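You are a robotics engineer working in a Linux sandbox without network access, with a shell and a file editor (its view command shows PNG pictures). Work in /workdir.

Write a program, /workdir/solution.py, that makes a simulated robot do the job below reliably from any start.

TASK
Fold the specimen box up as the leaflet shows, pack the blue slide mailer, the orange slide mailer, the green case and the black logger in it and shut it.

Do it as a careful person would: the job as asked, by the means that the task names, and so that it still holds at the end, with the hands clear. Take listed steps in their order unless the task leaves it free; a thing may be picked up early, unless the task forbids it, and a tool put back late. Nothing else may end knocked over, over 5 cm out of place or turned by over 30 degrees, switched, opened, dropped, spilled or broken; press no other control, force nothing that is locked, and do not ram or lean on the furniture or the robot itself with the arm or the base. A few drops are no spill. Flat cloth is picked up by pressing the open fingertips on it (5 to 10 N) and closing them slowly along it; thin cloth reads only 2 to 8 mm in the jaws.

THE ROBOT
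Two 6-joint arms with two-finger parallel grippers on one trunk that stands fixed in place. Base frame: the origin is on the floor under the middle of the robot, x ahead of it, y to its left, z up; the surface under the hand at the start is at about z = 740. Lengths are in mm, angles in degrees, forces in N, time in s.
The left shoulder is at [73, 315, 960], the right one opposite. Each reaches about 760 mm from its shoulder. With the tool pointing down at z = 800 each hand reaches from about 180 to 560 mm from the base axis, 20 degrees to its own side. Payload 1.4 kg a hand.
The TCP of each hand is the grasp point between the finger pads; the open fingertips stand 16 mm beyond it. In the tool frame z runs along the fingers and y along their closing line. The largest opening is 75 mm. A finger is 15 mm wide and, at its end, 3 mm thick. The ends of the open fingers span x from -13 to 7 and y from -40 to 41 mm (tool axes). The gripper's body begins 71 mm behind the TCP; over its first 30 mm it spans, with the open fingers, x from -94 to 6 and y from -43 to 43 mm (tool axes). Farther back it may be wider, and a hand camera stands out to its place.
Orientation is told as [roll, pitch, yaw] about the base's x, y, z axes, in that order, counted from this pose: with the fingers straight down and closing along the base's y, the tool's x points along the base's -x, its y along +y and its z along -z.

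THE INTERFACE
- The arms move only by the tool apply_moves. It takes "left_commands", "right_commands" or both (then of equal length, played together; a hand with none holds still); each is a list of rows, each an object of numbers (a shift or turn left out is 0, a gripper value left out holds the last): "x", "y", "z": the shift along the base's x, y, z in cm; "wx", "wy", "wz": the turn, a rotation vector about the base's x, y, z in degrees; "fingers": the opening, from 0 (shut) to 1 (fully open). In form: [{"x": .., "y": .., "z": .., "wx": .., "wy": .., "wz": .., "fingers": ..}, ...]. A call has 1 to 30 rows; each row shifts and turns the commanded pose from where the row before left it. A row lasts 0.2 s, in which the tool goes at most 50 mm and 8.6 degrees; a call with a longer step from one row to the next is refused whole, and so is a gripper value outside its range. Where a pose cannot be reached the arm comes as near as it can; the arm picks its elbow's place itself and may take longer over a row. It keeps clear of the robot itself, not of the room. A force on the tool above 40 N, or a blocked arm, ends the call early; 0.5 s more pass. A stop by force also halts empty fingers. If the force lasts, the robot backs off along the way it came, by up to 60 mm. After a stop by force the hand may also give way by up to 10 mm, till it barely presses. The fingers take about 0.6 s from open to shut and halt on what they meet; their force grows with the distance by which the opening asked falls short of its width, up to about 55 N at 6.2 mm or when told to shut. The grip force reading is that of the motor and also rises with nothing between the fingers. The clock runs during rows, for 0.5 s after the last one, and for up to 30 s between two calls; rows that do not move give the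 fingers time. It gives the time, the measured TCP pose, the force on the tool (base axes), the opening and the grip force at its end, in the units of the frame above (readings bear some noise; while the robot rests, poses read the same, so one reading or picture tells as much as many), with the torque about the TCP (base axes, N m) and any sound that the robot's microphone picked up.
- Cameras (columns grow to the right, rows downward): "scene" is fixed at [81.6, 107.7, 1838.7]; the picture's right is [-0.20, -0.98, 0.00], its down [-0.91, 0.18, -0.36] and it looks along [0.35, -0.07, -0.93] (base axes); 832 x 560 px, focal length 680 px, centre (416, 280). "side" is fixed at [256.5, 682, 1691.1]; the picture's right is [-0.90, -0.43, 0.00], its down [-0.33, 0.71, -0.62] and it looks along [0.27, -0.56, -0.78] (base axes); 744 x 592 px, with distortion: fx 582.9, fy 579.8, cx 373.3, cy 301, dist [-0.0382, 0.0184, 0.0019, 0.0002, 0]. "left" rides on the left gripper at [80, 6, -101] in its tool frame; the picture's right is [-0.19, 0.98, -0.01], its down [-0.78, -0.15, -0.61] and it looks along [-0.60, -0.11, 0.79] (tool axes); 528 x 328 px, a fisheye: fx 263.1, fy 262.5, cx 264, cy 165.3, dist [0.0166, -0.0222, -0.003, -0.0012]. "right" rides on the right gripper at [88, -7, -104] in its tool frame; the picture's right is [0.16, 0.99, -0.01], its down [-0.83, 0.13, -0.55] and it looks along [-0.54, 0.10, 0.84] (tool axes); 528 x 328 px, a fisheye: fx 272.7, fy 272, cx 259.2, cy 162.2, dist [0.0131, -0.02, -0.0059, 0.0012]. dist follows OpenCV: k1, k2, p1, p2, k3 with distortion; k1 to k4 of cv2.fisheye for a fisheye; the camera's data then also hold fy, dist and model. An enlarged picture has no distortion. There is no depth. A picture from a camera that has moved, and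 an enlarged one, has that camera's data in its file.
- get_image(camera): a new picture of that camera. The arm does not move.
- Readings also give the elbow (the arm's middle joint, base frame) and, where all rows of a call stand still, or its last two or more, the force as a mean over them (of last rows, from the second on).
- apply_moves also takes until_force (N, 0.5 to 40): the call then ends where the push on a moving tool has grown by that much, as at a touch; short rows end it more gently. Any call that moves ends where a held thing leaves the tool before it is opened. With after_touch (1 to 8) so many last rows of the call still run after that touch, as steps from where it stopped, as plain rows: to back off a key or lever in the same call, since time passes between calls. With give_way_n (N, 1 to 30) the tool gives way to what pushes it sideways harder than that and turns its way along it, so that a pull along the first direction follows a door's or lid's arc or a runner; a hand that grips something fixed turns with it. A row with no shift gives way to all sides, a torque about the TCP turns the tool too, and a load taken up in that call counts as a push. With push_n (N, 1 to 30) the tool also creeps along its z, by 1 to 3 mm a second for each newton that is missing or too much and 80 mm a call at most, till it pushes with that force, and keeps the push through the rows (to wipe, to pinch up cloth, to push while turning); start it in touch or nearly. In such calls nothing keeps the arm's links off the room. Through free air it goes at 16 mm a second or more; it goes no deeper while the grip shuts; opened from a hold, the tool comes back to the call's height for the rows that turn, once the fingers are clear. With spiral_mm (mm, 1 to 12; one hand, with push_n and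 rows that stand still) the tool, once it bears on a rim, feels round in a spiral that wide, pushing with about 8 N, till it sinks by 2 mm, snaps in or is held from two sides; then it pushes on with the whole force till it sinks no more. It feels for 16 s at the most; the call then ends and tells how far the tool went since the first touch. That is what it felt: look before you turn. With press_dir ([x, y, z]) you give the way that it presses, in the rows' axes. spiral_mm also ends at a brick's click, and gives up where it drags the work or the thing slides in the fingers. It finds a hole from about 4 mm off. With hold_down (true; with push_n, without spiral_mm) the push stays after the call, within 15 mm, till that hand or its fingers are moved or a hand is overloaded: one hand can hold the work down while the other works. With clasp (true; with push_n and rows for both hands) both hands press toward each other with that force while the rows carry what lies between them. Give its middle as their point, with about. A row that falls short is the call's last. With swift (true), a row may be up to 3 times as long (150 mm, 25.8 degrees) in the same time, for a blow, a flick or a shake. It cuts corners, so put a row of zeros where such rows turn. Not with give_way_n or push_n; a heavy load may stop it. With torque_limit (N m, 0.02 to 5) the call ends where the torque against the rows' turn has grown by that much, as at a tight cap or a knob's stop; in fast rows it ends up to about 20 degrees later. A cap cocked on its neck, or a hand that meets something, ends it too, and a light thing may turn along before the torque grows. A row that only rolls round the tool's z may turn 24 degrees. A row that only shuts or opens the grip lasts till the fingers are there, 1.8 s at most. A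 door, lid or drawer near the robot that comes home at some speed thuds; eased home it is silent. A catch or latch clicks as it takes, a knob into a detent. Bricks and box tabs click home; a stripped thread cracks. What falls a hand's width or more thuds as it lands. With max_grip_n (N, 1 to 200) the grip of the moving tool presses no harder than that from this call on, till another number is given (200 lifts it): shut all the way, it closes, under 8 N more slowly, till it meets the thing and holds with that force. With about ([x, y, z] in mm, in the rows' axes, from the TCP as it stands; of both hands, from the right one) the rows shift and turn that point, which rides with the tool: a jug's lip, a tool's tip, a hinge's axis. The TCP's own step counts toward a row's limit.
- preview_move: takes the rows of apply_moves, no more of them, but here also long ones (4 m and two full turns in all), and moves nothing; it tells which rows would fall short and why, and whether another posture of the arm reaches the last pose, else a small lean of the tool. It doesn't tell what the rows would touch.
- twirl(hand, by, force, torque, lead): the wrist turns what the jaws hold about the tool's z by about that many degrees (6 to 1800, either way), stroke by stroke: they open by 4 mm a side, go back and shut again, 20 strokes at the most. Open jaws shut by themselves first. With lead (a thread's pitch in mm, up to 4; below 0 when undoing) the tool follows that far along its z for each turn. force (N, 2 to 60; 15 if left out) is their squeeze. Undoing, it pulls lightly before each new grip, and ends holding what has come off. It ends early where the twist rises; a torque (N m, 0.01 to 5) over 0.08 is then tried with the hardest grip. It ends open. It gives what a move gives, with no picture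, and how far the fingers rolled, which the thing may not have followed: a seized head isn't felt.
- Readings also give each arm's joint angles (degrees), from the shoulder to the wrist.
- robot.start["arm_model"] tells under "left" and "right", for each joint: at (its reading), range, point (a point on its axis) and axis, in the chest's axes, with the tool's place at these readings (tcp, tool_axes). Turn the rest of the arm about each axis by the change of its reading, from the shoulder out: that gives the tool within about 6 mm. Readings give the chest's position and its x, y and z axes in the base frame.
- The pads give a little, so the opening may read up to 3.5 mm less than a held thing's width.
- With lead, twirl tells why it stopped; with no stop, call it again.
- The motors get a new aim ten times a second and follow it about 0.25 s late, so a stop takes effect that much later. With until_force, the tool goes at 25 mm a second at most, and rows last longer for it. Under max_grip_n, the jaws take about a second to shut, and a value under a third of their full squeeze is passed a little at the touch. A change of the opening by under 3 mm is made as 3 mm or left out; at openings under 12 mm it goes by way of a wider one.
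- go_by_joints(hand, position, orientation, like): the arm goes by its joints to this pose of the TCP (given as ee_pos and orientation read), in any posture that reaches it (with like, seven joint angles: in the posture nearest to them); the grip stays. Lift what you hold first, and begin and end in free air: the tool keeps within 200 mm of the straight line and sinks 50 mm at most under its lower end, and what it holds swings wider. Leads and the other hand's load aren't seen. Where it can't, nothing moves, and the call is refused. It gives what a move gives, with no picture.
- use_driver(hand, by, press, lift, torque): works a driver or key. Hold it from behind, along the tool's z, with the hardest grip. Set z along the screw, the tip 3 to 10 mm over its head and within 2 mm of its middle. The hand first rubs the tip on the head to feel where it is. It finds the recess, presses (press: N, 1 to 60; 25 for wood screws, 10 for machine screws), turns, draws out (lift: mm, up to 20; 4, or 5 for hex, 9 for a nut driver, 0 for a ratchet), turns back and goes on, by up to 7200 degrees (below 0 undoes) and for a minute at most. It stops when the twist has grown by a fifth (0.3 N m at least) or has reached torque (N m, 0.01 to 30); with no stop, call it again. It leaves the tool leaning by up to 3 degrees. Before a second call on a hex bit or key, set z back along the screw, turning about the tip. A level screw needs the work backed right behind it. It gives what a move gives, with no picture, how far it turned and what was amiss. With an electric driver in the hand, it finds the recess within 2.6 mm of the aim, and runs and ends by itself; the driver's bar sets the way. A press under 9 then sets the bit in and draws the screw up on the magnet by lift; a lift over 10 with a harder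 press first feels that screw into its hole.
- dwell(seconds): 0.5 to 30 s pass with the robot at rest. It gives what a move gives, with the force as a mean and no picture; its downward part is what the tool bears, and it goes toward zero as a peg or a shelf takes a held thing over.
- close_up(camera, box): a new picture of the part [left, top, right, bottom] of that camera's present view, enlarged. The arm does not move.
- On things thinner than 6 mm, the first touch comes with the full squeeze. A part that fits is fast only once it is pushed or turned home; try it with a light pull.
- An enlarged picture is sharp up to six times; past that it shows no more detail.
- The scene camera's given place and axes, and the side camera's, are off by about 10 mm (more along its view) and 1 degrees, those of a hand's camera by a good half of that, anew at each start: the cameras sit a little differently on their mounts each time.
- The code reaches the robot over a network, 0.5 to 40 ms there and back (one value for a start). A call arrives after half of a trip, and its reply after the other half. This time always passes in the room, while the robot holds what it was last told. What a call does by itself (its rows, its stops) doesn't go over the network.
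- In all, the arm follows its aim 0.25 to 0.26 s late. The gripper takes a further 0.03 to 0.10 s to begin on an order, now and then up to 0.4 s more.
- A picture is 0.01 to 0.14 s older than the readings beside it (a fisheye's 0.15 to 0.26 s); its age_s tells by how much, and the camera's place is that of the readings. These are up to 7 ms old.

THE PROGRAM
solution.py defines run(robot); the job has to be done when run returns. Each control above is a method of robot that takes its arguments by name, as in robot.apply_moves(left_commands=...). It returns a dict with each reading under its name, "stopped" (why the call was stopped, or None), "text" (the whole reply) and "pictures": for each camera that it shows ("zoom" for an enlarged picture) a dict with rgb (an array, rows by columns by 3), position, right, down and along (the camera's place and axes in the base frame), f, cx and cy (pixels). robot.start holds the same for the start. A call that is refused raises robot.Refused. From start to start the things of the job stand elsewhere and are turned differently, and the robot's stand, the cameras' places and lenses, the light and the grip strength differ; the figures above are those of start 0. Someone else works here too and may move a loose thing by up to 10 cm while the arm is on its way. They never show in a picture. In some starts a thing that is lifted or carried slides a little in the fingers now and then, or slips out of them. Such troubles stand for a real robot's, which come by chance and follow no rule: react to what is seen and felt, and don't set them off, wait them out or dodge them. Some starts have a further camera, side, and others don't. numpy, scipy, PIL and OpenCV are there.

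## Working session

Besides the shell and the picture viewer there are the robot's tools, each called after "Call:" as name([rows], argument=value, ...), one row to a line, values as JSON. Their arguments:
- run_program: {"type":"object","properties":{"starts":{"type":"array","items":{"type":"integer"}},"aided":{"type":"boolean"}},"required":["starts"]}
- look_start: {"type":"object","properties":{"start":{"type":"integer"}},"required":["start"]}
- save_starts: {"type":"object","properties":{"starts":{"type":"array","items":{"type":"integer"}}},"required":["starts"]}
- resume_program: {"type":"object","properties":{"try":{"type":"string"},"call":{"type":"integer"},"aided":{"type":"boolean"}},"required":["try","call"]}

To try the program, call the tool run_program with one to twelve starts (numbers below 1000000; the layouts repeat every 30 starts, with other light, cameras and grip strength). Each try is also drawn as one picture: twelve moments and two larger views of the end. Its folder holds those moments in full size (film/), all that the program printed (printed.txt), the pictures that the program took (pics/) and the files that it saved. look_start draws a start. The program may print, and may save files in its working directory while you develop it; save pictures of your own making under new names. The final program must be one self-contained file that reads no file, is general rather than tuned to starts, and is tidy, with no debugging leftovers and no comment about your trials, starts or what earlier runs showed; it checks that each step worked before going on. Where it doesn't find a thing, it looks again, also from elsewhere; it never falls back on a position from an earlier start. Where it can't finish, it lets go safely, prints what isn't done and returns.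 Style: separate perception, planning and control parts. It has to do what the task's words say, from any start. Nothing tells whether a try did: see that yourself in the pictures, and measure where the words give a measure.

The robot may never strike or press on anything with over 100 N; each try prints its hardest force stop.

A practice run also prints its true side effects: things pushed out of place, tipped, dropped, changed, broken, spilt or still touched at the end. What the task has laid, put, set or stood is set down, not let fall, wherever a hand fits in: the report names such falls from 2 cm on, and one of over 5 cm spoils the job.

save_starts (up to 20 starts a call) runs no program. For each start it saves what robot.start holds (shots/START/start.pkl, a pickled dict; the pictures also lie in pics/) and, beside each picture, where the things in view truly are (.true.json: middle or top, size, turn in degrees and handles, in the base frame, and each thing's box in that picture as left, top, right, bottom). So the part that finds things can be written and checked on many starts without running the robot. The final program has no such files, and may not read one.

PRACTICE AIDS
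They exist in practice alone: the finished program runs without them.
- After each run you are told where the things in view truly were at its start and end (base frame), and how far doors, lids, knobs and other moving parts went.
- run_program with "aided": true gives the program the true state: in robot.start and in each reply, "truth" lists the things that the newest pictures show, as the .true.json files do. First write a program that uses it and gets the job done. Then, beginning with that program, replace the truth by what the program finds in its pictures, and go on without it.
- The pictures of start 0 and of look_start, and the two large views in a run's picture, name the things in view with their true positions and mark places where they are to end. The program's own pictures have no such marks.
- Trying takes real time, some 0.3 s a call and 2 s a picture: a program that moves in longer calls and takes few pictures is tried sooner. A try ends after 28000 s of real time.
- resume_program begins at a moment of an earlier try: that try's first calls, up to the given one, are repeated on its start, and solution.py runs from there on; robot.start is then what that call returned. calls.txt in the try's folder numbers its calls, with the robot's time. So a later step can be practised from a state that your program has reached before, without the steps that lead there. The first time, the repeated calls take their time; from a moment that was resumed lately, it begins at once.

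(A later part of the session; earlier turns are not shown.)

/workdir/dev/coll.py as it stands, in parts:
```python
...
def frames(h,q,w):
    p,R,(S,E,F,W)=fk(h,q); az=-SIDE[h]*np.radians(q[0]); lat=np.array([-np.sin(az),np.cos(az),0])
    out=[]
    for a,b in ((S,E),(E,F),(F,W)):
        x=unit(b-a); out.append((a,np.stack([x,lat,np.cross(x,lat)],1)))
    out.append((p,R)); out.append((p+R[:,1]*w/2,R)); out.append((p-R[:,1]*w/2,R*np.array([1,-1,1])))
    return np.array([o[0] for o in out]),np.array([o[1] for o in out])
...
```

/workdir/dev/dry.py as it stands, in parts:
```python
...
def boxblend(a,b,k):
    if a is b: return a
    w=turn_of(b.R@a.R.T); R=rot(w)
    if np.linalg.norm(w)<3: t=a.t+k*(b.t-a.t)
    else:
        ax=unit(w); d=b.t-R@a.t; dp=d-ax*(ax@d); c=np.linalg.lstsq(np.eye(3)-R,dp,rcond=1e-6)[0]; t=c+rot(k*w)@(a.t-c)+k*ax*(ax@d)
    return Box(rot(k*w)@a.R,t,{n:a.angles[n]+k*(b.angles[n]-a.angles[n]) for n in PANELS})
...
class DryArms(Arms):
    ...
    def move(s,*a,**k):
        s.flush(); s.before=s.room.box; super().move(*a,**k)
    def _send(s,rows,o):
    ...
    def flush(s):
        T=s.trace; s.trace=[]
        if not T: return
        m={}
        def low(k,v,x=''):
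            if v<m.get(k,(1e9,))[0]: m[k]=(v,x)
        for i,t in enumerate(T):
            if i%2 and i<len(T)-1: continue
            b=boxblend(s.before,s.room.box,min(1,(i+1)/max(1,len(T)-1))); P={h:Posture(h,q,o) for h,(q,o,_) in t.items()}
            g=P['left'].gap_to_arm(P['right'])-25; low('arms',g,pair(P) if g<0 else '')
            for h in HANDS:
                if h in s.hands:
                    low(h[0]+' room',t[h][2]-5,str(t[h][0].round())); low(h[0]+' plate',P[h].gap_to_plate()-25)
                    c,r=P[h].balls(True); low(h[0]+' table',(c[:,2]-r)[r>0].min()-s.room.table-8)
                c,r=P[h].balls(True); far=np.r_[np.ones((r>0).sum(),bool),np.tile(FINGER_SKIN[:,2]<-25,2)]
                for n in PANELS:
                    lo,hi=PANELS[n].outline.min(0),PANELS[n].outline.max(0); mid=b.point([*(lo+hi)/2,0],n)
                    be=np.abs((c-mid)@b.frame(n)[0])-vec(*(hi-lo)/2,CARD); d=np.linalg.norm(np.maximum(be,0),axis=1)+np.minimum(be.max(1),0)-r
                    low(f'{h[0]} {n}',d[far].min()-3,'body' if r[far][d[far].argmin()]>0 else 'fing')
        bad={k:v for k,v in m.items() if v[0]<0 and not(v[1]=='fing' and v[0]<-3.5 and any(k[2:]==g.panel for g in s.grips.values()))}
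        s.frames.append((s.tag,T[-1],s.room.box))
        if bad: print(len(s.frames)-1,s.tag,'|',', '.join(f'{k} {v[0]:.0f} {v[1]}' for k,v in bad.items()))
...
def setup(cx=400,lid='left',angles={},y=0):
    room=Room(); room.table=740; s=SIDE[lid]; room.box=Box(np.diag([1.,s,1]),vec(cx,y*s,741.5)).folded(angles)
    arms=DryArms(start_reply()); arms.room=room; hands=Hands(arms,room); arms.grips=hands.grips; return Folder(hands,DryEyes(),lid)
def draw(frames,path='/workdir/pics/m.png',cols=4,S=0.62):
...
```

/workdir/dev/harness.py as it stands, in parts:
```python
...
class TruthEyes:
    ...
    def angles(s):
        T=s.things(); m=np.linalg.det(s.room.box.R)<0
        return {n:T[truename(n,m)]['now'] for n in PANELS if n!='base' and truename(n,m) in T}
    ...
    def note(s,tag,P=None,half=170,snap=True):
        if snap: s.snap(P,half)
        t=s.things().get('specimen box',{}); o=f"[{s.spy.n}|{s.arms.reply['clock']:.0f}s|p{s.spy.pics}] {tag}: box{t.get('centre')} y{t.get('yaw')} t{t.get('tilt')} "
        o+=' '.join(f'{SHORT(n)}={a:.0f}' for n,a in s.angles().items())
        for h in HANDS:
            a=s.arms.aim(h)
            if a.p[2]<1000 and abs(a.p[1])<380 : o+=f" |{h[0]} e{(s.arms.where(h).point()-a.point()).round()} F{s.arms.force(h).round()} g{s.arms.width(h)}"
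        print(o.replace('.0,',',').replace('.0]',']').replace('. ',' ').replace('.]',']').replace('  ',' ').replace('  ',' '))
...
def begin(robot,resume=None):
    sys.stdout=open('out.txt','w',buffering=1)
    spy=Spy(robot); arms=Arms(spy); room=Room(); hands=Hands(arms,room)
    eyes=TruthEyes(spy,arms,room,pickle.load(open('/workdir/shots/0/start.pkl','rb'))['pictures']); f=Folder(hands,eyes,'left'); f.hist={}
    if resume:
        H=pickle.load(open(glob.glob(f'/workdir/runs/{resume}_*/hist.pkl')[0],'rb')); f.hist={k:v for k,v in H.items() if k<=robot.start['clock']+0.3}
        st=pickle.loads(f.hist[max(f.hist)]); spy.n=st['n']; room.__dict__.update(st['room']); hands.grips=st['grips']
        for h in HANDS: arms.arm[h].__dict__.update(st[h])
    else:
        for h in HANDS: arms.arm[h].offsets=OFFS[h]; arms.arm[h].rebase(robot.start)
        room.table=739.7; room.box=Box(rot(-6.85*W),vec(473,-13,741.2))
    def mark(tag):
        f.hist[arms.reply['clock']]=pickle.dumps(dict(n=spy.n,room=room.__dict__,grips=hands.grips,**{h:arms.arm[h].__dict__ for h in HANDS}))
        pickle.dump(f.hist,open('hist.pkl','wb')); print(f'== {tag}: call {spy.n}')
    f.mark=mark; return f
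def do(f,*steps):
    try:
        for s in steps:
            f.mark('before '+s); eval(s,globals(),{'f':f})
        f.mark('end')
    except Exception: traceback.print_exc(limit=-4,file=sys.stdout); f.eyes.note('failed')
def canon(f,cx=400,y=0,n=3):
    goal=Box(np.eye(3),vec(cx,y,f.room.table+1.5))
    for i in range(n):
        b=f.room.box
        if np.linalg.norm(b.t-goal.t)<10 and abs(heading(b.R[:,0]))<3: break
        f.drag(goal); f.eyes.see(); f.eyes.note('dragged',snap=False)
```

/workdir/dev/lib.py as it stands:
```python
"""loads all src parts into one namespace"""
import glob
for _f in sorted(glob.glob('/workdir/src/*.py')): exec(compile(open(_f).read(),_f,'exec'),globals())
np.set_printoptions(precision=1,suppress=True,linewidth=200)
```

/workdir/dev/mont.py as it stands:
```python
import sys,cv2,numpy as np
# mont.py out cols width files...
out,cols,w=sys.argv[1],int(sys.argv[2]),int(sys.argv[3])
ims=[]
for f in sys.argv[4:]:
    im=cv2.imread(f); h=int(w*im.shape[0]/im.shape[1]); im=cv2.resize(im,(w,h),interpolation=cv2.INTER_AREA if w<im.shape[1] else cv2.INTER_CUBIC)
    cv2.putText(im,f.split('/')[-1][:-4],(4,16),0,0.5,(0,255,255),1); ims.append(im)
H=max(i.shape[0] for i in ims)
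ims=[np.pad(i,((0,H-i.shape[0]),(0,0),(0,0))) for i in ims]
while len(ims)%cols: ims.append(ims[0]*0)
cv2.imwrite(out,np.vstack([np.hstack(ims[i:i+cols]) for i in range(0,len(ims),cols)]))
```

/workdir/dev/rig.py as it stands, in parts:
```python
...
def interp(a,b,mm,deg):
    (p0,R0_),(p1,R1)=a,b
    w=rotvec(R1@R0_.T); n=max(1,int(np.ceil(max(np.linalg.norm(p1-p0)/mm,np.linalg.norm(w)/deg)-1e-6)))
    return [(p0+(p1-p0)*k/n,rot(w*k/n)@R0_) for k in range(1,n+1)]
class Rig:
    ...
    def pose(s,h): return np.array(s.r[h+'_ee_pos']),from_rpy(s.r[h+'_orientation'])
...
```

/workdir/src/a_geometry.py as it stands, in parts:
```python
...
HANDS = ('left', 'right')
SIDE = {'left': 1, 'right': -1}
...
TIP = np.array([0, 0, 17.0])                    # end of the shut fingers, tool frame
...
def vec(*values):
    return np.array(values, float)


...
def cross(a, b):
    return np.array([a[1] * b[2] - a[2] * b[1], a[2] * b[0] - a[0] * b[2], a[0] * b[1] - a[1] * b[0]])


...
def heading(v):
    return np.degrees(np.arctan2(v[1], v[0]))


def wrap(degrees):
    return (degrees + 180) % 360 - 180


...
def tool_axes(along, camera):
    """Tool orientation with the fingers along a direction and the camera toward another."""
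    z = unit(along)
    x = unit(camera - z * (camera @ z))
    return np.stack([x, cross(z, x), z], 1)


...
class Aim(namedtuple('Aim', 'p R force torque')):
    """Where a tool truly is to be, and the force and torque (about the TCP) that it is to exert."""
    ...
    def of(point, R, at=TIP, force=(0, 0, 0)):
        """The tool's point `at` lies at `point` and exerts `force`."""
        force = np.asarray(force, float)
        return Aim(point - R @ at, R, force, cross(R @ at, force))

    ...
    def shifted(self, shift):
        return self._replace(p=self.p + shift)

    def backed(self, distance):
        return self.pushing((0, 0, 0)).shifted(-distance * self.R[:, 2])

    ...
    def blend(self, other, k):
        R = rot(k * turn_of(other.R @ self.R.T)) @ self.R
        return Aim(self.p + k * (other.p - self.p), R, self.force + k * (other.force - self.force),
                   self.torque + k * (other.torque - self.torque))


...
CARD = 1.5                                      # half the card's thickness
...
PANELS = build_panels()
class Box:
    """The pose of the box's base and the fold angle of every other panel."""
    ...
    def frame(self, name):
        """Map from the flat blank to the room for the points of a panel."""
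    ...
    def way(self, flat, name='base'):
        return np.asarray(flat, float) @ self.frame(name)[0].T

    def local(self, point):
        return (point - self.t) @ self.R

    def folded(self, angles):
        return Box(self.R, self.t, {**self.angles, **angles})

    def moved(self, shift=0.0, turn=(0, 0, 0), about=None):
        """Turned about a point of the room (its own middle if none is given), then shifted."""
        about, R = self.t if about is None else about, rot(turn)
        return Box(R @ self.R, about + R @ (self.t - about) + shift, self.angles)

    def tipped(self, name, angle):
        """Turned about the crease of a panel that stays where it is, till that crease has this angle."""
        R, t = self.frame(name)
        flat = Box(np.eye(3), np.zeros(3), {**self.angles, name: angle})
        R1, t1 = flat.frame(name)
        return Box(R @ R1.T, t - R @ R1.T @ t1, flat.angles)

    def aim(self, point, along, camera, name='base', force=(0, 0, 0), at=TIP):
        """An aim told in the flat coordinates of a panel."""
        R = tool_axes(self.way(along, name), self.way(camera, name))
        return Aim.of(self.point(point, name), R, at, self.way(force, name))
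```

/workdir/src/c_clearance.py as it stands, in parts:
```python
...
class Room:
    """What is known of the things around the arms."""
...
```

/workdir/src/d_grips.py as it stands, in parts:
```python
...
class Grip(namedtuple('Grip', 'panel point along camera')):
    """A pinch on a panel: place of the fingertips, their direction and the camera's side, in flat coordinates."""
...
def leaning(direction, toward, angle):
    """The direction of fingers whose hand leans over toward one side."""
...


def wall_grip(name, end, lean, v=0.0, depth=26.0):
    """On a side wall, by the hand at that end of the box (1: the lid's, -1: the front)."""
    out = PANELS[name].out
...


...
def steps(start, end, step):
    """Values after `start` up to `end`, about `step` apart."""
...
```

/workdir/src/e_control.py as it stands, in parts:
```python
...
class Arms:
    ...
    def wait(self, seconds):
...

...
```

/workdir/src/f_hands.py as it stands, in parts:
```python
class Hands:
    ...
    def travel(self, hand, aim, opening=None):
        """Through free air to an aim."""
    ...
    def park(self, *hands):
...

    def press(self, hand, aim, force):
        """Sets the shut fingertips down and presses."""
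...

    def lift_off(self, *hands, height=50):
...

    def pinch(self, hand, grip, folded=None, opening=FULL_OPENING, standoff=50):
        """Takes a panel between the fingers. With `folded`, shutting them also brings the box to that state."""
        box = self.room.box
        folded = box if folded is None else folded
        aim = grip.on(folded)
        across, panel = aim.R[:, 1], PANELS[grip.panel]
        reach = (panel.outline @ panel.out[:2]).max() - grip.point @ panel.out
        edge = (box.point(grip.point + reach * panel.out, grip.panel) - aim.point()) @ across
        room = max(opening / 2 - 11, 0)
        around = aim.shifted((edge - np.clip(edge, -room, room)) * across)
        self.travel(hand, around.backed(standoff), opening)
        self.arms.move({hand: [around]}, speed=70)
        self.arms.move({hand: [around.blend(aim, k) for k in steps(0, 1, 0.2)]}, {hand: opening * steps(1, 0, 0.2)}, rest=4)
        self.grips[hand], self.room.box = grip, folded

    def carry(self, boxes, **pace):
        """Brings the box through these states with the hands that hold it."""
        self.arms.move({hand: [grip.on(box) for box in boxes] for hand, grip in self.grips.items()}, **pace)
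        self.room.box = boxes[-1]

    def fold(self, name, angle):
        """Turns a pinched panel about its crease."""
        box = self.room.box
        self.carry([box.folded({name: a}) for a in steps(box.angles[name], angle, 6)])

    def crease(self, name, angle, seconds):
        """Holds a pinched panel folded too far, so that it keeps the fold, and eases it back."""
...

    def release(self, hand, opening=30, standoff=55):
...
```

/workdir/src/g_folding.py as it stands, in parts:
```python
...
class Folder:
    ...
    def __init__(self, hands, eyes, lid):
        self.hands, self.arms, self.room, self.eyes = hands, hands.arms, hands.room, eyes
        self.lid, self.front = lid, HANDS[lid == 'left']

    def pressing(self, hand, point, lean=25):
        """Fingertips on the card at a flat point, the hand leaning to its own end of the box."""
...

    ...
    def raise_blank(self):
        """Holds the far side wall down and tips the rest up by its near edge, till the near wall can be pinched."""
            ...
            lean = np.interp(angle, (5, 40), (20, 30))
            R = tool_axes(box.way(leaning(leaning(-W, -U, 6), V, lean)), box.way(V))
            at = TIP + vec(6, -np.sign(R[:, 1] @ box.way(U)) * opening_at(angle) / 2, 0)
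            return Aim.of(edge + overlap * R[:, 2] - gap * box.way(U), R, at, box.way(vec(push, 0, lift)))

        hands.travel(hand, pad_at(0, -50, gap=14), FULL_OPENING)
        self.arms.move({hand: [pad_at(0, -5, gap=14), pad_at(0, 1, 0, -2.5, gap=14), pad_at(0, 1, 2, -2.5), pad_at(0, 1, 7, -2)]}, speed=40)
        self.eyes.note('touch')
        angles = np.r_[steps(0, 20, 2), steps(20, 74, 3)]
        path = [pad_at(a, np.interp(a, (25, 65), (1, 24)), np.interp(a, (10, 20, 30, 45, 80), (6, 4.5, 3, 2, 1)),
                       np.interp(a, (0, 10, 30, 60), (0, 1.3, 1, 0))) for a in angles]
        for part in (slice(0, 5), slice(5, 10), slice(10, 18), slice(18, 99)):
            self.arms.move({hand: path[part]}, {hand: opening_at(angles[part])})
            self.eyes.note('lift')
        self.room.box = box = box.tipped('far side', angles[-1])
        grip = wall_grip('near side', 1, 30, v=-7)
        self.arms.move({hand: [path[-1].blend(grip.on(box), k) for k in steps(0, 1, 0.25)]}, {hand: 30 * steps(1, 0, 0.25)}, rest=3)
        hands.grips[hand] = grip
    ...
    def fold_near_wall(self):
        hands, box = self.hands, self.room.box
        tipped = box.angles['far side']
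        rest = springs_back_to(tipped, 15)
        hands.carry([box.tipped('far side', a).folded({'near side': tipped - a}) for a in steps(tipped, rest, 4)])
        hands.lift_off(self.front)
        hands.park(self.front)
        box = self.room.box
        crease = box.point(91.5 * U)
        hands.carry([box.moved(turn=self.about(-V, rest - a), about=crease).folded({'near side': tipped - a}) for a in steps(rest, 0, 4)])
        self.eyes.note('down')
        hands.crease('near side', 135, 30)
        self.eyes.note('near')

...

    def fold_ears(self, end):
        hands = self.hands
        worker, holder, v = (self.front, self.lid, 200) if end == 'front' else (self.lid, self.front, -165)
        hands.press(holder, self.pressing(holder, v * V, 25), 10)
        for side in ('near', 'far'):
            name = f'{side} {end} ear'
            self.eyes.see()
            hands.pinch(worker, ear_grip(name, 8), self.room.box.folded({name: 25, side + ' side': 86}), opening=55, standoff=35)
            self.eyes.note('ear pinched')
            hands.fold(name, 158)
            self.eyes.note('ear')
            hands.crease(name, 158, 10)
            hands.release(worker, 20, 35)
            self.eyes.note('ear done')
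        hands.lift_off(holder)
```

```bash
cd /workdir && dev/o
```

```text
== before f.raise_blank(): call 10
[15|36s|p1] touch: box[405, 0, 741] y-2.0 t0 front=0 ridge=0 inner=0 back=0 fs=0 ffe=0 fbe=0 ns=-2 nfe=0 nbe=0 |l e[4 2 -3] F[-4 -1 -1] g75.0 |r e[-7 -7 -4] F[0 0 21] g0.0
[17|37s|p2] lift: box[407, 0, 758] y-2.0 t11 front=1 ridge=0 inner=0 back=3 fs=10 ffe=0 fbe=0 ns=3 nfe=0 nbe=0 |l e[5 2 2] F[-5 0 0] g75.0 |r e[-6 -7 -4] F[0 -1 21] g0.0
[19|39s|p3] lift: box[411, -1, 774] y-2.0 t20 front=1 ridge=0 inner=0 back=6 fs=20 ffe=0 fbe=0 ns=4 nfe=0 nbe=0 |l e[6 2 1] F[-4 0 0] g75.0 |r e[-6 -7 -4] F[-1 0 22] g0.0
[21|42s|p4] lift: box[428, -1, 803] y-2.0 t42 front=1 ridge=0 inner=0 back=13 fs=41 ffe=0 fbe=0 ns=6 nfe=0 nbe=0 |l e[0 4 -1] F[-2 0 -1] g47.0 |r e[-6 -7 -4] F[-1 1 22] g0.0
[23|44s|p5] lift: box[459, -6, 830] y4.0 t65 front=2 ridge=0 inner=0 back=20 fs=63 ffe=3 fbe=0 ns=11 nfe=0 nbe=0 |l e[-17 -3 6] F[-5 -1 2] g30.4 |r e[-5 -7 0] F[-1 -1 25] g0.0
[26|62s|p6] pinched: box[462, -7, 832] y5.0 t67 front=2 ridge=0 inner=0 back=19 fs=64 ffe=3 fbe=0 ns=9 nfe=0 nbe=0 |l e[-15 -6 -1] F[-2 -1 1] g2.0 |r e[-5 -7 1] F[0 -1 22] g0.0
== before f.fold_near_wall(): call 26
[31|74s|p7] down: box[413, -11, 745] y-1.0 t2 front=2 ridge=0 inner=0 back=6 lid=0 fs=36 ns=71 nfe=0 nbe=0 nw=0 |l e[5 -7 5] F[-1 -1 0] g2.0
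[35|110s|p8] near: box[408, -15, 743] y-2.0 t1 front=1 ridge=0 inner=0 back=3 lid=-1 fs=36 ns=80 nfe=0 nbe=-1 nw=0 |l e[1 -9 5] F[-1 1 3] g2.0
== before f.fold_far_wall(): call 35
[39|118s|p9] far pinched: box[406, -14, 742] y-2.0 t0 front=1 ridge=0 inner=0 back=3 fs=85 ffe=1 fbe=-1 ns=80 nfe=0 nbe=-1 |l e[-1 -7 3] F[1 1 -1] g2.0 |r e[2 6 20] F[0 -1 6] g3.0
[48|163s|p10] far: box[421, -12, 741] y-4.0 t0 front=0 ridge=0 inner=0 back=3 fs=81 ffe=-1 fbe=-1 ns=79 nfe=0 nbe=-1 |r e[2 -1 1] F[0 0 -1] g29.6
== before f.fold_ears('front'): call 48
[54|179s|p11] ear pinched: box[418, -13, 747] y-5.0 t3 front=0 ridge=0 inner=0 back=3 lid=0 flap=0 ns=85 nfe=25 nbe=-1 nw=0 |l e[-6 0 -1] F[0 -1 8] g0.0 |r e[-4 -1 1] F[-2 -2 0] g2.0
[56|185s|p12] ear: box[421, -13, 744] y-4.0 t1 front=1 ridge=0 back=-6 lid=5 flap=0 fw=1 ns=83 nfe=157 nbe=-1 nw=0 |l e[-5 -1 -1] F[0 -1 8] g0.0 |r e[0 0 -6] F[0 2 0] g2.0
[62|202s|p13] ear done: box[422, -13, 742] y-4.0 t0 front=0 ridge=0 back=-1 lid=0 flap=0 fw=1 ns=79 nfe=89 nbe=-1 nw=0 |l e[-5 -1 -1] F[-1 1 8] g0.0 |r e[3 -1 -1] F[0 0 -1] g20.0
[66|209s|p14] ear pinched: box[422, -13, 742] y-4.0 t0 front=0 ridge=0 inner=0 back=0 lid=0 flap=0 fs=86 ffe=26 nbe=-1 nw=0 |l e[-5 -1 -1] F[0 0 8] g0.0 |r e[1 0 0] F[1 -1 0] g2.0
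[68|214s|p15] ear: box[422, -13, 742] y-4.0 t1 front=1 ridge=0 back=-2 lid=2 flap=0 fs=86 ffe=158 fw=1 nbe=-1 nw=0 |l e[-5 -1 -1] F[0 -1 9] g0.0 |r e[0 0 -1] F[-2 -1 -1] g2.0
[74|231s|p16] ear done: box[422, -13, 741] y-4.0 t0 front=1 ridge=0 back=0 lid=0 flap=0 fs=81 ffe=91 nfe=89 nbe=-1 nw=0 |l e[-5 -1 -1] F[-1 0 9] g0.0 |r e[1 -2 -1] F[0 0 0] g20.0
== before f.fold_ears('back'): call 75
[81|249s|p17] ear pinched: box[422, -13, 742] y-4.0 t1 front=1 ridge=0 inner=0 back=-1 lid=0 ffe=91 ns=85 nfe=89 nbe=24 nw=0 |l e[0 4 1] F[-1 3 2] g2.0 |r e[-7 -4 -1] F[-1 1 11] g0.0
[83|255s|p18] ear: box[422, -13, 742] y-4.0 t1 front=-3 ridge=1 inner=1 back=1 fs=81 ffe=91 ns=84 nfe=89 nbe=158 nw=0 |l e[4 -4 5] F[0 -3 2] g2.0 |r e[-7 -4 -1] F[0 0 11] g0.0
[89|272s|p19] ear done: box[422, -13, 742] y-4.0 t0 front=-1 ridge=0 inner=0 back=0 lid=0 ffe=91 fbe=-1 ns=80 nfe=89 nbe=90 |l e[3 1 0] F[2 -1 1] g20.0 |r e[-7 -4 -1] F[-1 0 11] g0.0
[93|279s|p20] ear pinched: box[424, -13, 742] y-5.0 t1 front=0 ridge=0 inner=0 back=-1 lid=0 fs=85 ffe=91 fbe=26 fw=1 nfe=89 |l e[3 0 -3] F[1 1 0] g2.0 |r e[-7 -4 -1] F[0 -1 9] g0.0
Traceback (most recent call last):
 File "/workdir/src/f_hands.py", line 49, in carry
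 self.arms.move({hand: [grip.on(box) for box in boxes] for hand, grip in self.grips.items()}, **pace)
 ~~~~~~~~~~~~~~^^^^^^^^^^^^^^^^^^^^^^^^^^^^^^^^^^^^^^^^^^^^^^^^^^^^^^^^^^^^^^^^^^^^^^^^^^^^^^^^^^^^^^
 File "/workdir/src/e_control.py", line 96, in move
 self._add_rows(rows, {hand: a.blend(b, i / steps) for hand, (a, b) in legs.items()})
 ~~~~~~~~~~~~~~^^^^^^^^^^^^^^^^^^^^^^^^^^^^^^^^^^^^^^^^^^^^^^^^^^^^^^^^^^^^^^^^^^^^^^
 File "/workdir/src/e_control.py", line 108, in _add_rows
 legs = {hand: (self.arm[hand].sent, self.arm[hand].command(aim)) for hand, aim in aims.items()}
 ~~~~~~~~~~~~~~~~~~~~~~^^^^^
 File "/workdir/src/e_control.py", line 32, in command
 raise Trouble(f'the {self.hand} hand cannot reach {aim.point().round()}')
lib.Trouble: the left hand cannot reach [494. 23. 777.]
[94|279s|p21] failed: box[424, -13, 742] y-5.0 t1 front=0 ridge=0 inner=0 back=-1 lid=0 fs=85 ffe=91 fbe=26 fw=1 nfe=89 |l e[17 73 -4] F[1 1 0] g2.0 |r e[-7 -4 -1] F[0 -1 9] g0.0
```

```bash
cd /workdir
ls runs/021_start0/pics | head -30; dev/m 021 3 560 4 5 6 8 9 19
```

```text
021_zoom.json
021_zoom.png
023_zoom.json
023_zoom.png
025_zoom.json
025_zoom.png
028_zoom.json
028_zoom.png
030_zoom.json
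030_zoom.png
034_zoom.json
034_zoom.png
041_zoom.json
041_zoom.png
046_zoom.json
046_zoom.png
051_zoom.json
051_zoom.png
063_zoom.json
063_zoom.png
071_zoom.json
071_zoom.png
073_zoom.json
073_zoom.png
080_zoom.json
080_zoom.png
085_zoom.json
085_zoom.png
087_zoom.json
087_zoom.pngls: cannot access '/workdir/runs/021_start0/pics/004_*.png': No such file or directory
ls: cannot access '/workdir/runs/021_start0/pics/005_*.png': No such file or directory
ls: cannot access '/workdir/runs/021_start0/pics/006_*.png': No such file or directory
ls: cannot access '/workdir/runs/021_start0/pics/008_*.png': No such file or directory
ls: cannot access '/workdir/runs/021_start0/pics/009_*.png': No such file or directory
ls: cannot access '/workdir/runs/021_start0/pics/019_*.png': No such file or directory
Traceback (most recent call last):
  File "/workdir/dev/mont.py", line 8, in <module>
    H=max(i.shape[0] for i in ims)
ValueError: max() iterable argument is empty
```

```bash
cd /workdir && cat > dev/m <<'EOF'
#!/bin/bash
# m run cols width n1 n2 ... : montage of the n-th pictures of a run (as counted by the harness)
d=$(ls -d /workdir/runs/$1_* | head -1); c=$2; w=$3; shift 3; all=($(ls $d/pics/*.png | grep -v /000_)); f=""
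if [ $# -eq 0 ]; then f=${all[@]}; else for n in "$@"; do f="$f ${all[$((n-1))]}"; done; fi
rm -f /workdir/pics/m.png; python3 /workdir/dev/mont.py /workdir/pics/m.png $c $w $f
EOF
dev/m 021 3 560 4 5 6 8 9 19; ls -la pics/m.png
```

```text
-rw-r--r-- 1 agent agent 1943698 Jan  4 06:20 pics/m.png
```

View /workdir/pics/m.png

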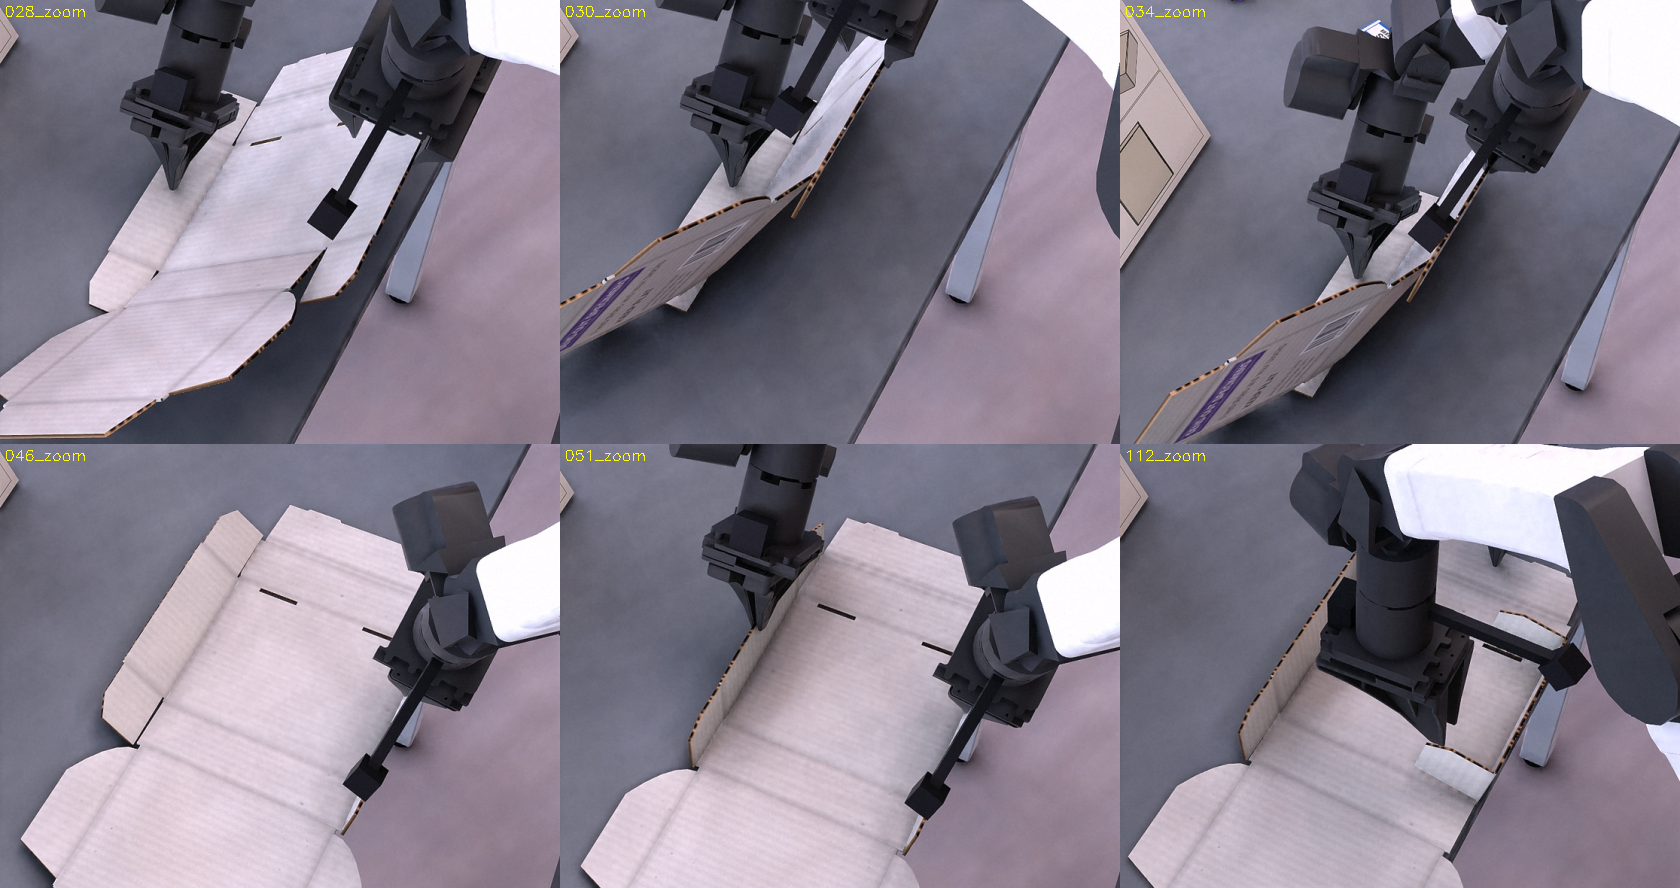

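```bash
cd /workdir && python3 - <<'EOF'
p='src/f_hands.py'; s=open(p).read()
a=s.index("        across, panel = aim.R"); b=s.index("    def carry(")
s=s[:a]+'''        across, panel = aim.R[:, 1], PANELS[grip.panel]
        outward = PANELS[panel.parent].out if 'ear' in grip.panel else panel.out
        edge = grip.point + ((panel.outline @ outward[:2]).max() - grip.point @ outward) * outward
        swing = box.point(edge, grip.panel) - folded.point(edge, grip.panel)
        room = max(opening / 2 - 11, 0)
        around = aim.shifted(swing - np.clip(swing @ across, -room, room) * across)
        self.travel(hand, around.backed(standoff), opening)
        self.arms.move({hand: [around]}, speed=70)
        self.arms.move({hand: [around.blend(aim, k) for k in steps(0, 1, 0.2)]}, {hand: opening * steps(1, 0, 0.2)}, rest=4)
        self.grips[hand], self.room.box = grip, folded

'''+s[b:]
s=s.replace('''    def fold(self, name, angle):''','''    def slide(self, R, t):
        """Slides the held box over the table to a pose."""
        box = self.room.box
        turn, shift = wrap(heading(R[:, 0]) - heading(box.R[:, 0])), (t - box.t) * vec(1, 1, 0)
        self.carry([box.moved(k * shift, k * turn * W) for k in steps(0, 1, 0.2)], speed=70)

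    def fold(self, name, angle):''')
open(p,'w').write(s)

p='src/a_geometry.py'; s=open(p).read()
s=s.replace('''    def aim(self, point, along''','''    def rolled(self, angle):
        """Stood on the foot of one side wall, the far side (below 0: the near side) raised by an angle."""
        return self.moved(turn=angle * cross(self.way(U), W), about=self.point(vec(-93 * np.sign(angle), 0, -CARD)))

    def pitched(self, angle):
        """Stood on the foot of the front wall, the lid's end raised by an angle."""
        return self.moved(turn=angle * cross(self.way(V), W), about=self.point(vec(0, -83, -CARD)))

    def aim(self, point, along''')
open(p,'w').write(s)

p='src/g_folding.py'; s=open(p).read()
s=s.replace("steps(20, 74, 3)","steps(20, 62, 3)").replace("np.interp(a, (25, 65), (1, 24))","np.interp(a, (25, 58), (1, 24))")
a=s.index("        box = self.room.box\n        crease = box.point(91.5 * U)"); b=s.index("    def fold_ears")
s=s[:a]+'''        flat = Box(box.tipped('far side', 0).R, box.tipped('far side', 0).t, self.room.box.angles)
        hands.carry([flat.rolled(-a).folded({'near side': tipped + 20 - a - 20 * a / rest}) for a in steps(rest, 0, 4)])
        self.centre()
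        self.eyes.note('down')
        hands.crease('near side', 135, 30)
        self.eyes.note('near')

    def centre(self):
        self.hands.slide(self.home.R, self.home.t)

    def fold_far_wall(self):
        hands = self.hands
        self.eyes.see()
        hands.pinch(self.front, wall_grip('far side', -1, 28, depth=20), self.room.box.folded({'far side': 88}))
        self.eyes.note('far pinched')
        hands.release(self.lid)
        hands.park(self.lid)
        self.centre()
        hands.crease('far side', 135, 30)
        hands.release(self.front, standoff=40)
        self.eyes.note('far')

'''+s[b:]
s=s.replace("            self.eyes.note('ear pinched')\n            hands.fold(name, 158)\n            self.eyes.note('ear')\n","")
s=s.replace("hands.crease(name, 158, 10)","hands.crease(name, 158, 12)")
s=s.replace("self.lid, self.front = lid, HANDS[lid == 'left']","self.lid, self.front = lid, HANDS[lid == 'left']\n        self.home = Box(np.diag([1.0, SIDE[lid], 1.0]), vec(395, 0, self.room.table + CARD))")
s+='''
    def raise_front(self):
        """Lifts the front end by the near wall, so that the inner wall can be pinched, and stands the front up."""
        hands = self.hands
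        self.eyes.see()
        hands.pinch(self.lid, wall_grip('near side', 1, 10, v=15, depth=30), self.room.box.folded({'near side': 84}), opening=45)
        self.centre()
        flat = self.room.box
        hands.carry([flat.tipped('back', a) for a in steps(0, 20, 4)])
        self.eyes.note('pitched')
        hands.pinch(self.front, Grip('inner', vec(0, -165, 0), V, -U), self.room.box.folded({'front': 28}))
        self.eyes.note('inner pinched')
        hands.carry([flat.tipped('back', a).folded({'front': 48 - a}) for a in steps(20, 0, 4)])
        hands.fold('front', 90)
        self.eyes.note('front up')
        hands.crease('front', 90, 8)
        hands.release(self.front, 40, 45)
        hands.release(self.lid)

    def roll_front(self):
        """One finger rolls the inner wall over the ears while the other backs the front wall; then they squeeze."""
        hands, hand = self.hands, self.front
        self.eyes.see()
        hands.press(self.lid, self.pressing(self.lid, 35 * V, 40), 20)
        box = self.room.box

        def straddle(front, rolled, push, gap=0.0):
            state = box.folded({'front': front, 'ridge': rolled / 2, 'inner': rolled / 2})
            inward = state.way(W, 'inner')
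            point = state.point(vec(0, -172, -CARD), 'inner') - gap * inward
            R = tool_axes(box.way(leaning(-W, -V, np.interp(rolled, (70, 135), (25, 0)))), box.way(-U))
            side = np.sign(R[:, 1] @ box.way(V))
            behind = np.interp(rolled, (90, 135), (-90, -83))
            opening = 46 if rolled < 90 else (box.local(point)[1] - behind) / abs(R[:, 1] @ box.way(V))
            at = TIP + side * (opening / 2 + np.interp(rolled, (60, 90), (3, 0))) * V
            return Aim.of(point, R, at, push * inward * (1 if rolled < 120 else 0)), opening

        rest = box.angles['front']
        hands.travel(hand, straddle(rest, 0, 0, 35)[0], 46)
        moves = [straddle(a, 0, 1.5) for a in steps(rest, 90, 6)] + [straddle(90, a, 5) for a in steps(0, 140, 7)]
        for part in (moves[:7], moves[7:14], moves[14:20], moves[20:]):
            self.arms.move({hand: [aim for aim, _ in part]}, {hand: [opening for _, opening in part]}, speed=50)
            self.eyes.note('rolling')
        self.room.box = box = box.folded({'front': 90, 'ridge': 90, 'inner': 90})
        grip = Grip('front', vec(0, -81.55 - 17, 3.4), V, -U)
        start, opening = moves[-1]
        self.arms.move({hand: [start.blend(grip.on(box), k) for k in steps(0, 1, 0.15)]},
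                       {hand: 10 + (opening - 10) * steps(1, 0, 0.15)})
        self.eyes.note('rolled')
        self.arms.grip(hand, 0, rest=5)
        self.eyes.note('squeezed')
        hands.grips[hand] = grip
        self.room.box = box.folded({'near side': 90, 'far side': 90})
        hands.lift_off(self.lid)

    def crease_wing(self, side):
        """The holding hand tips the tray so that the other can reach the wing's plane at every angle."""
        hands, name = self.hands, side + ' wing'
        out = PANELS[name].out
        flat = self.room.box
        poses = {'near': [(-15, 48), (0, 85), (0, 110), (40, 155)], 'far': [(42, 45), (20, 110), (0, 155)]}[side]

        def between(a, b):
            return [flat.rolled(r).folded({name: f}) for r, f in np.linspace(a, b, 9)[1:]]

        hands.carry(between((0, 0), (poses[0][0], 0)))
        self.eyes.note('rolled', self.room.box.point(150 * V))
        hands.pinch(self.lid, Grip(name, 105 * out + 220 * V, -out, V), self.room.box.folded({name: poses[0][1]}))
        self.eyes.note('wing pinched', self.room.box.point(150 * V))
        hands.carry([box for a, b in zip(poses, poses[1:]) for box in between(a, b)])
        self.eyes.note('wing', self.room.box.point(150 * V))
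        self.arms.wait(30)
        hands.carry(between(poses[-1], (0 if side == 'near' else 10, 92)))
        hands.release(self.lid, 30, 40)
        hands.carry([flat.folded({name: 92})])
        self.eyes.note('wing done', self.room.box.point(150 * V))
'''
open(p,'w').write(s)
EOF
cat > dev/d1.py <<'EOF'
from dry import *
import sys,traceback
a=sys.argv[1]
A={'0':{},'1':{'near side':80,'far side':81,**{n:90 for n in PANELS if 'ear' in n.split()}}}[a[0]]
f=setup(395,'left',A)
try:
    if a[0]=='0': f.raise_blank(); f.fold_near_wall(); f.fold_far_wall(); f.fold_ears('front'); f.fold_ears('back')
    else: f.raise_front(); f.roll_front(); f.crease_wing('near'); f.crease_wing('far')
except Trouble: traceback.print_exc(limit=-3)
f.arms.flush(); print('time',f.arms.time,len(f.arms.frames))
if len(sys.argv)>2: draw([f.arms.frames[int(i)] for i in sys.argv[2:]])
EOF
sed -i "s/if 'ear' in grip.panel else/if grip.panel.endswith(' ear') else/" src/f_hands.py
cd dev; python3 d1.py 0; python3 d1.py 1
```

```text
7 raise_blank:59 | arms -5 crank/fore
time 280.39999999999696 61
9 carry:50<fold:62<raise_front:122 | arms -45 j5/cam
10 carry:50<fold:62<crease:66 | arms -45 j5/cam
11 carry:50<fold:62<crease:68 | arms -27 j5/cam
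22 roll_front:150 | r inner -5 body
26 carry:50<crease_wing:174 | l near back ear -0 fing
30 carry:50<crease_wing:178 | l back -1 body, l lid -2 body, l far wing -20 body, r plate -3 , r base -4 fing, r front -29 body, r ridge -31 body, r inner -29 body, r far side -25 body, r far front ear -27 body
35 carry:50<crease_wing:174 | r plate -7 
39 carry:50<crease_wing:178 | l room -0 [ 27.  55. 146. -83. 115. -78.], l table -4 , l back -1 body, l lid -2 body, l near wing -2 body, r plate -2 
time 164.8000000000004 44
```

```bash
cd /workdir && python3 - <<'EOF'
p='dev/dry.py'; s=open(p).read()
s=s.replace("b=boxblend(s.before,s.room.box,min(1,(i+1)/max(1,len(T)-1)));","b=s.boxes[min(i,len(s.boxes)-1)] if s.boxes else boxblend(s.before,s.room.box,min(1,(i+1)/max(1,len(T)-1)));")
s=s.replace("        s.flush(); s.before=s.room.box; super().move(*a,**k)","""        s.flush(); s.before=s.room.box; s.boxes=None
        fr=inspect.stack(0)[1]
        if fr.function=='carry': s.boxes=fr.frame.f_locals['boxes']; k=dict(speed=1e5,turning=1e5)
        super().move(*a,**k)""")
open(p,'w').write(s)
p='src/g_folding.py'; s=open(p).read()
s=s.replace("wall_grip('near side', 1, 10, v=15, depth=30)","wall_grip('near side', 1, 22, v=35, depth=26)").replace("Grip('inner', vec(0, -165, 0), V, -U)","Grip('inner', vec(15, -165, 0), V, -U)")
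open(p,'w').write(s)
EOF
cd dev; python3 d1.py 1 9 22 30 39
```

```text
22 roll_front:150 | r inner -5 body
26 carry:50<crease_wing:174 | l near back ear -0 fing
30 carry:50<crease_wing:178 | l back -1 body, l lid -2 body, l far wing -20 body, r plate -3 
35 carry:50<crease_wing:174 | r plate -7 
39 carry:50<crease_wing:178 | l room -0 [ 27.  55. 146. -83. 115. -78.], l table -4 , l back -1 body, l lid -2 body, l near wing -2 body, r plate -2 
time 164.8000000000004 44
```

View /workdir/pics/m.png

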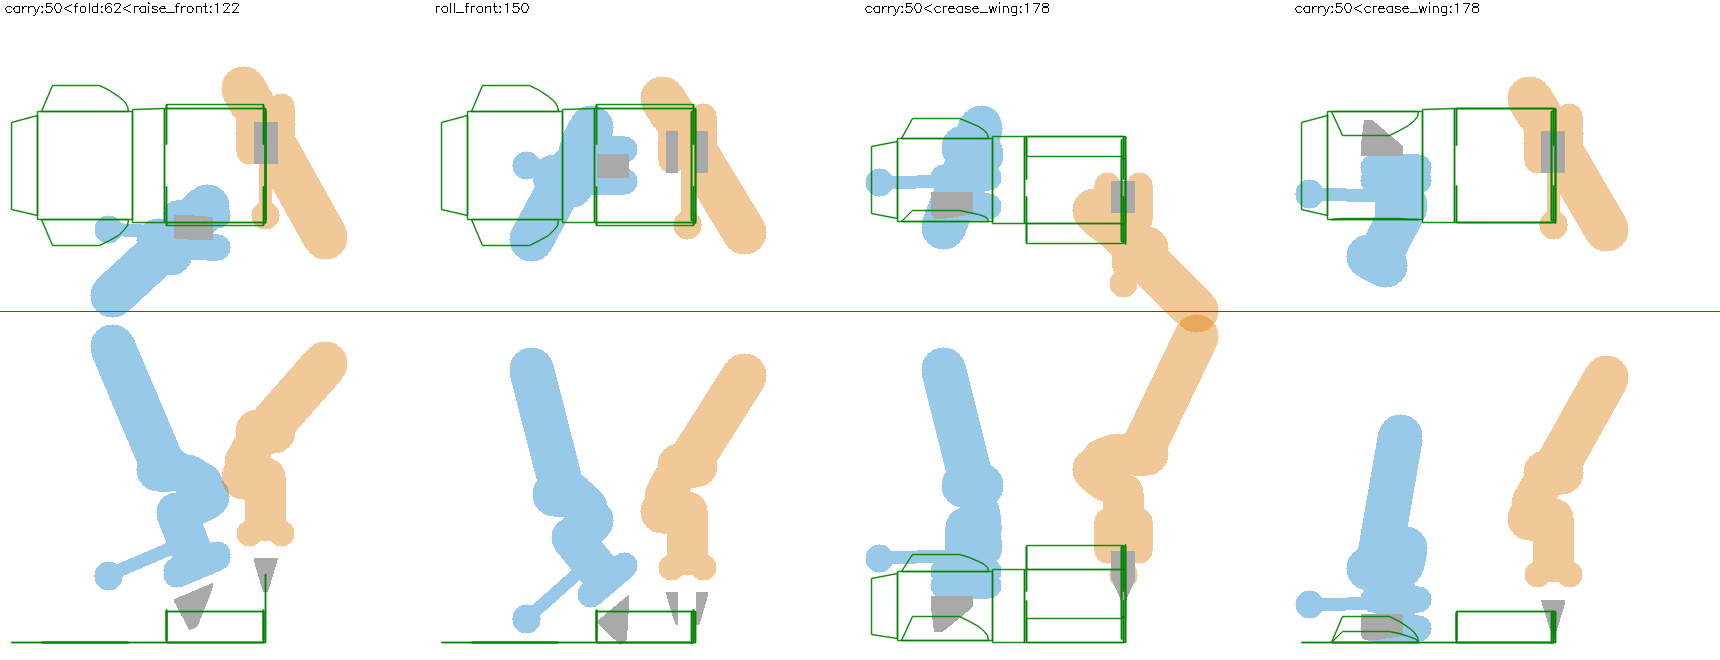

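```bash
cd /workdir && python3 - <<'EOF'
p='src/g_folding.py'; s=open(p).read()
s=s.replace("(40, 155)], 'far': [(42, 45), (20, 110), (0, 155)]","(40, 151)], 'far': [(42, 45), (20, 110), (0, 151)]")
s=s.replace("return [flat.rolled(r).folded({name: f}) for r, f in np.linspace(a, b, 9)[1:]]","return [flat.rolled(r).moved(0.5 * max(r, 0) * U).folded({name: f}) for r, f in np.linspace(a, b, 9)[1:]]")
s=s.replace("        self.arms.wait(30)\n        hands.carry(between(poses[-1]","        self.arms.wait(45)\n        hands.carry(between(poses[-1]")
open(p,'w').write(s)
p='dev/harness.py'; s=open(p).read()
s=s.replace("room=Room(); hands","room=Room(); room.table=739.7; hands").replace("goal=Box(np.eye(3),vec(cx,y,f.room.table+1.5))","goal=f.home")
open(p,'w').write(s)
EOF
cat > solution.py <<'EOF'
import sys; sys.path.insert(0,'/workdir/dev')
from harness import *
def run(robot):
    f=begin(robot,'020')
    do(f,'f.raise_blank()','f.fold_near_wall()','f.fold_far_wall()',"f.fold_ears('front')","f.fold_ears('back')","f.raise_front()","f.roll_front()","f.crease_wing('near')","f.crease_wing('far')")
EOF
cd dev; python3 d1.py 1
```

```text
22 roll_front:150 | r inner -5 body
26 carry:50<crease_wing:174 | l near back ear -0 fing
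30 carry:50<crease_wing:178 | l far wing -5 body
time 195.1999999999998 44
```

Call:
resume_program(try="020_start0", call=10, aided=true)

```text
start 0: the program ran to its end; ended at 453 s after 138 calls; force stops 0; side effects: none; picture: runs/022_start0/film.png
truly, at the start (base frame, mm): specimen box middle [473.0, -13.0, 741.0], turned -7.0 degrees; blue slide mailer middle [622.0, -324.0, 748.0], turned -24.0 degrees; specimen box inside top [473.0, -11.0, 743.0], turned -7.0 degrees; orange slide mailer middle [668.0, 454.0, 748.0], turned -146.0 degrees; green case middle [535.0, 404.0, 749.0], turned 144.0 degrees; black logger middle [449.0, 414.0, 748.0], turned -19.0 degrees; specimen box inner wall middle [453.0, -176.0, 741.0], turned to -0.0 degrees (shut 90.0, open 0.0); specimen box wall top middle [456.0, -148.0, 741.0], turned to -0.0 degrees (shut 90.0, open 0.0); specimen box left front ear middle [344.0, -105.0, 741.0], turned to -0.0 degrees (shut 90.0, open 0.0); specimen box front wall middle [460.0, -119.0, 741.0], turned to -0.0 degrees (shut 90.0, open 0.0); specimen box right front ear middle [576.0, -133.0, 741.0], turned to -0.0 degrees (shut 90.0, open 0.0)
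truly, at the end (base frame, mm): specimen box middle [404.0, 45.0, 741.0], turned -1.0 degrees; blue slide mailer middle [622.0, -324.0, 748.0], turned -24.0 degrees; specimen box inside top [404.0, 47.0, 743.0], turned -1.0 degrees; orange slide mailer middle [668.0, 454.0, 748.0], turned -146.0 degrees; green case middle [535.0, 404.0, 749.0], turned 144.0 degrees; black logger middle [449.0, 414.0, 748.0], turned -19.0 degrees; specimen box inner wall middle [403.0, -59.0, 813.0], turned to 3.7 degrees (shut 90.0, open 0.0); specimen box wall top middle [403.0, -66.0, 786.0], turned to 48.7 degrees (shut 90.0, open 0.0); specimen box front wall middle [403.0, -52.0, 762.0], turned to 53.2 degrees (shut 90.0, open 0.0); specimen box left front ear middle [337.0, -30.0, 771.0], turned to 94.2 degrees (shut 90.0, open 0.0); specimen box right front ear middle [471.0, -32.0, 772.0], turned to 93.9 degrees (shut 90.0, open 0.0); specimen box left side middle [308.0, 46.0, 767.0], turned to 80.3 degrees (shut 90.0, open 0.0); specimen box right side middle [501.0, 44.0, 767.0], turned to 78.9 degrees (shut 90.0, open 0.0); specimen box left back ear middle [337.0, 124.0, 771.0], turned to 89.7 degrees (shut 90.0, open 0.0); specimen box right back ear middle [473.0, 122.0, 772.0], turned to 90.4 degrees (shut 90.0, open 0.0); specimen box lid middle [406.0, 254.0, 747.0], turned to -1.6 degrees (shut 90.0, open 0.0)
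truly, parts that move: specimen box inner wall turns from 90 (shut) to 0 (open) degrees: -0 at the start, -4.5 to 15.1 on the way, 3.7 at the end; specimen box wall top turns from 90 (shut) to 0 (open) degrees: -0 at the start, -5.3 to 80.3 on the way, 48.7 at the end; specimen box left front ear turns from 90 (shut) to 0 (open) degrees: -0 at the start, -0.7 to 158 on the way, 94.2 at the end; specimen box front wall turns from 90 (shut) to 0 (open) degrees: -0 at the start, -11.4 to 95 on the way, 53.2 at the end; specimen box right front ear turns from 90 (shut) to 0 (open) degrees: -0 at the start, -0 to 157.3 on the way, 93.9 at the end; specimen box lid turns from 90 (shut) to 0 (open) degrees: 0 at the start, -1.7 to 0.7 on the way, -1.6 at the end; specimen box back wall turns from 90 (shut) to 0 (open) degrees: -0 at the start, -0 to 22.2 on the way, 3.4 at the end; specimen box lid flap turns from 90 (shut) to 0 (open) degrees: 0 at the start, 0 to 0.5 on the way, 0.4 at the end
```

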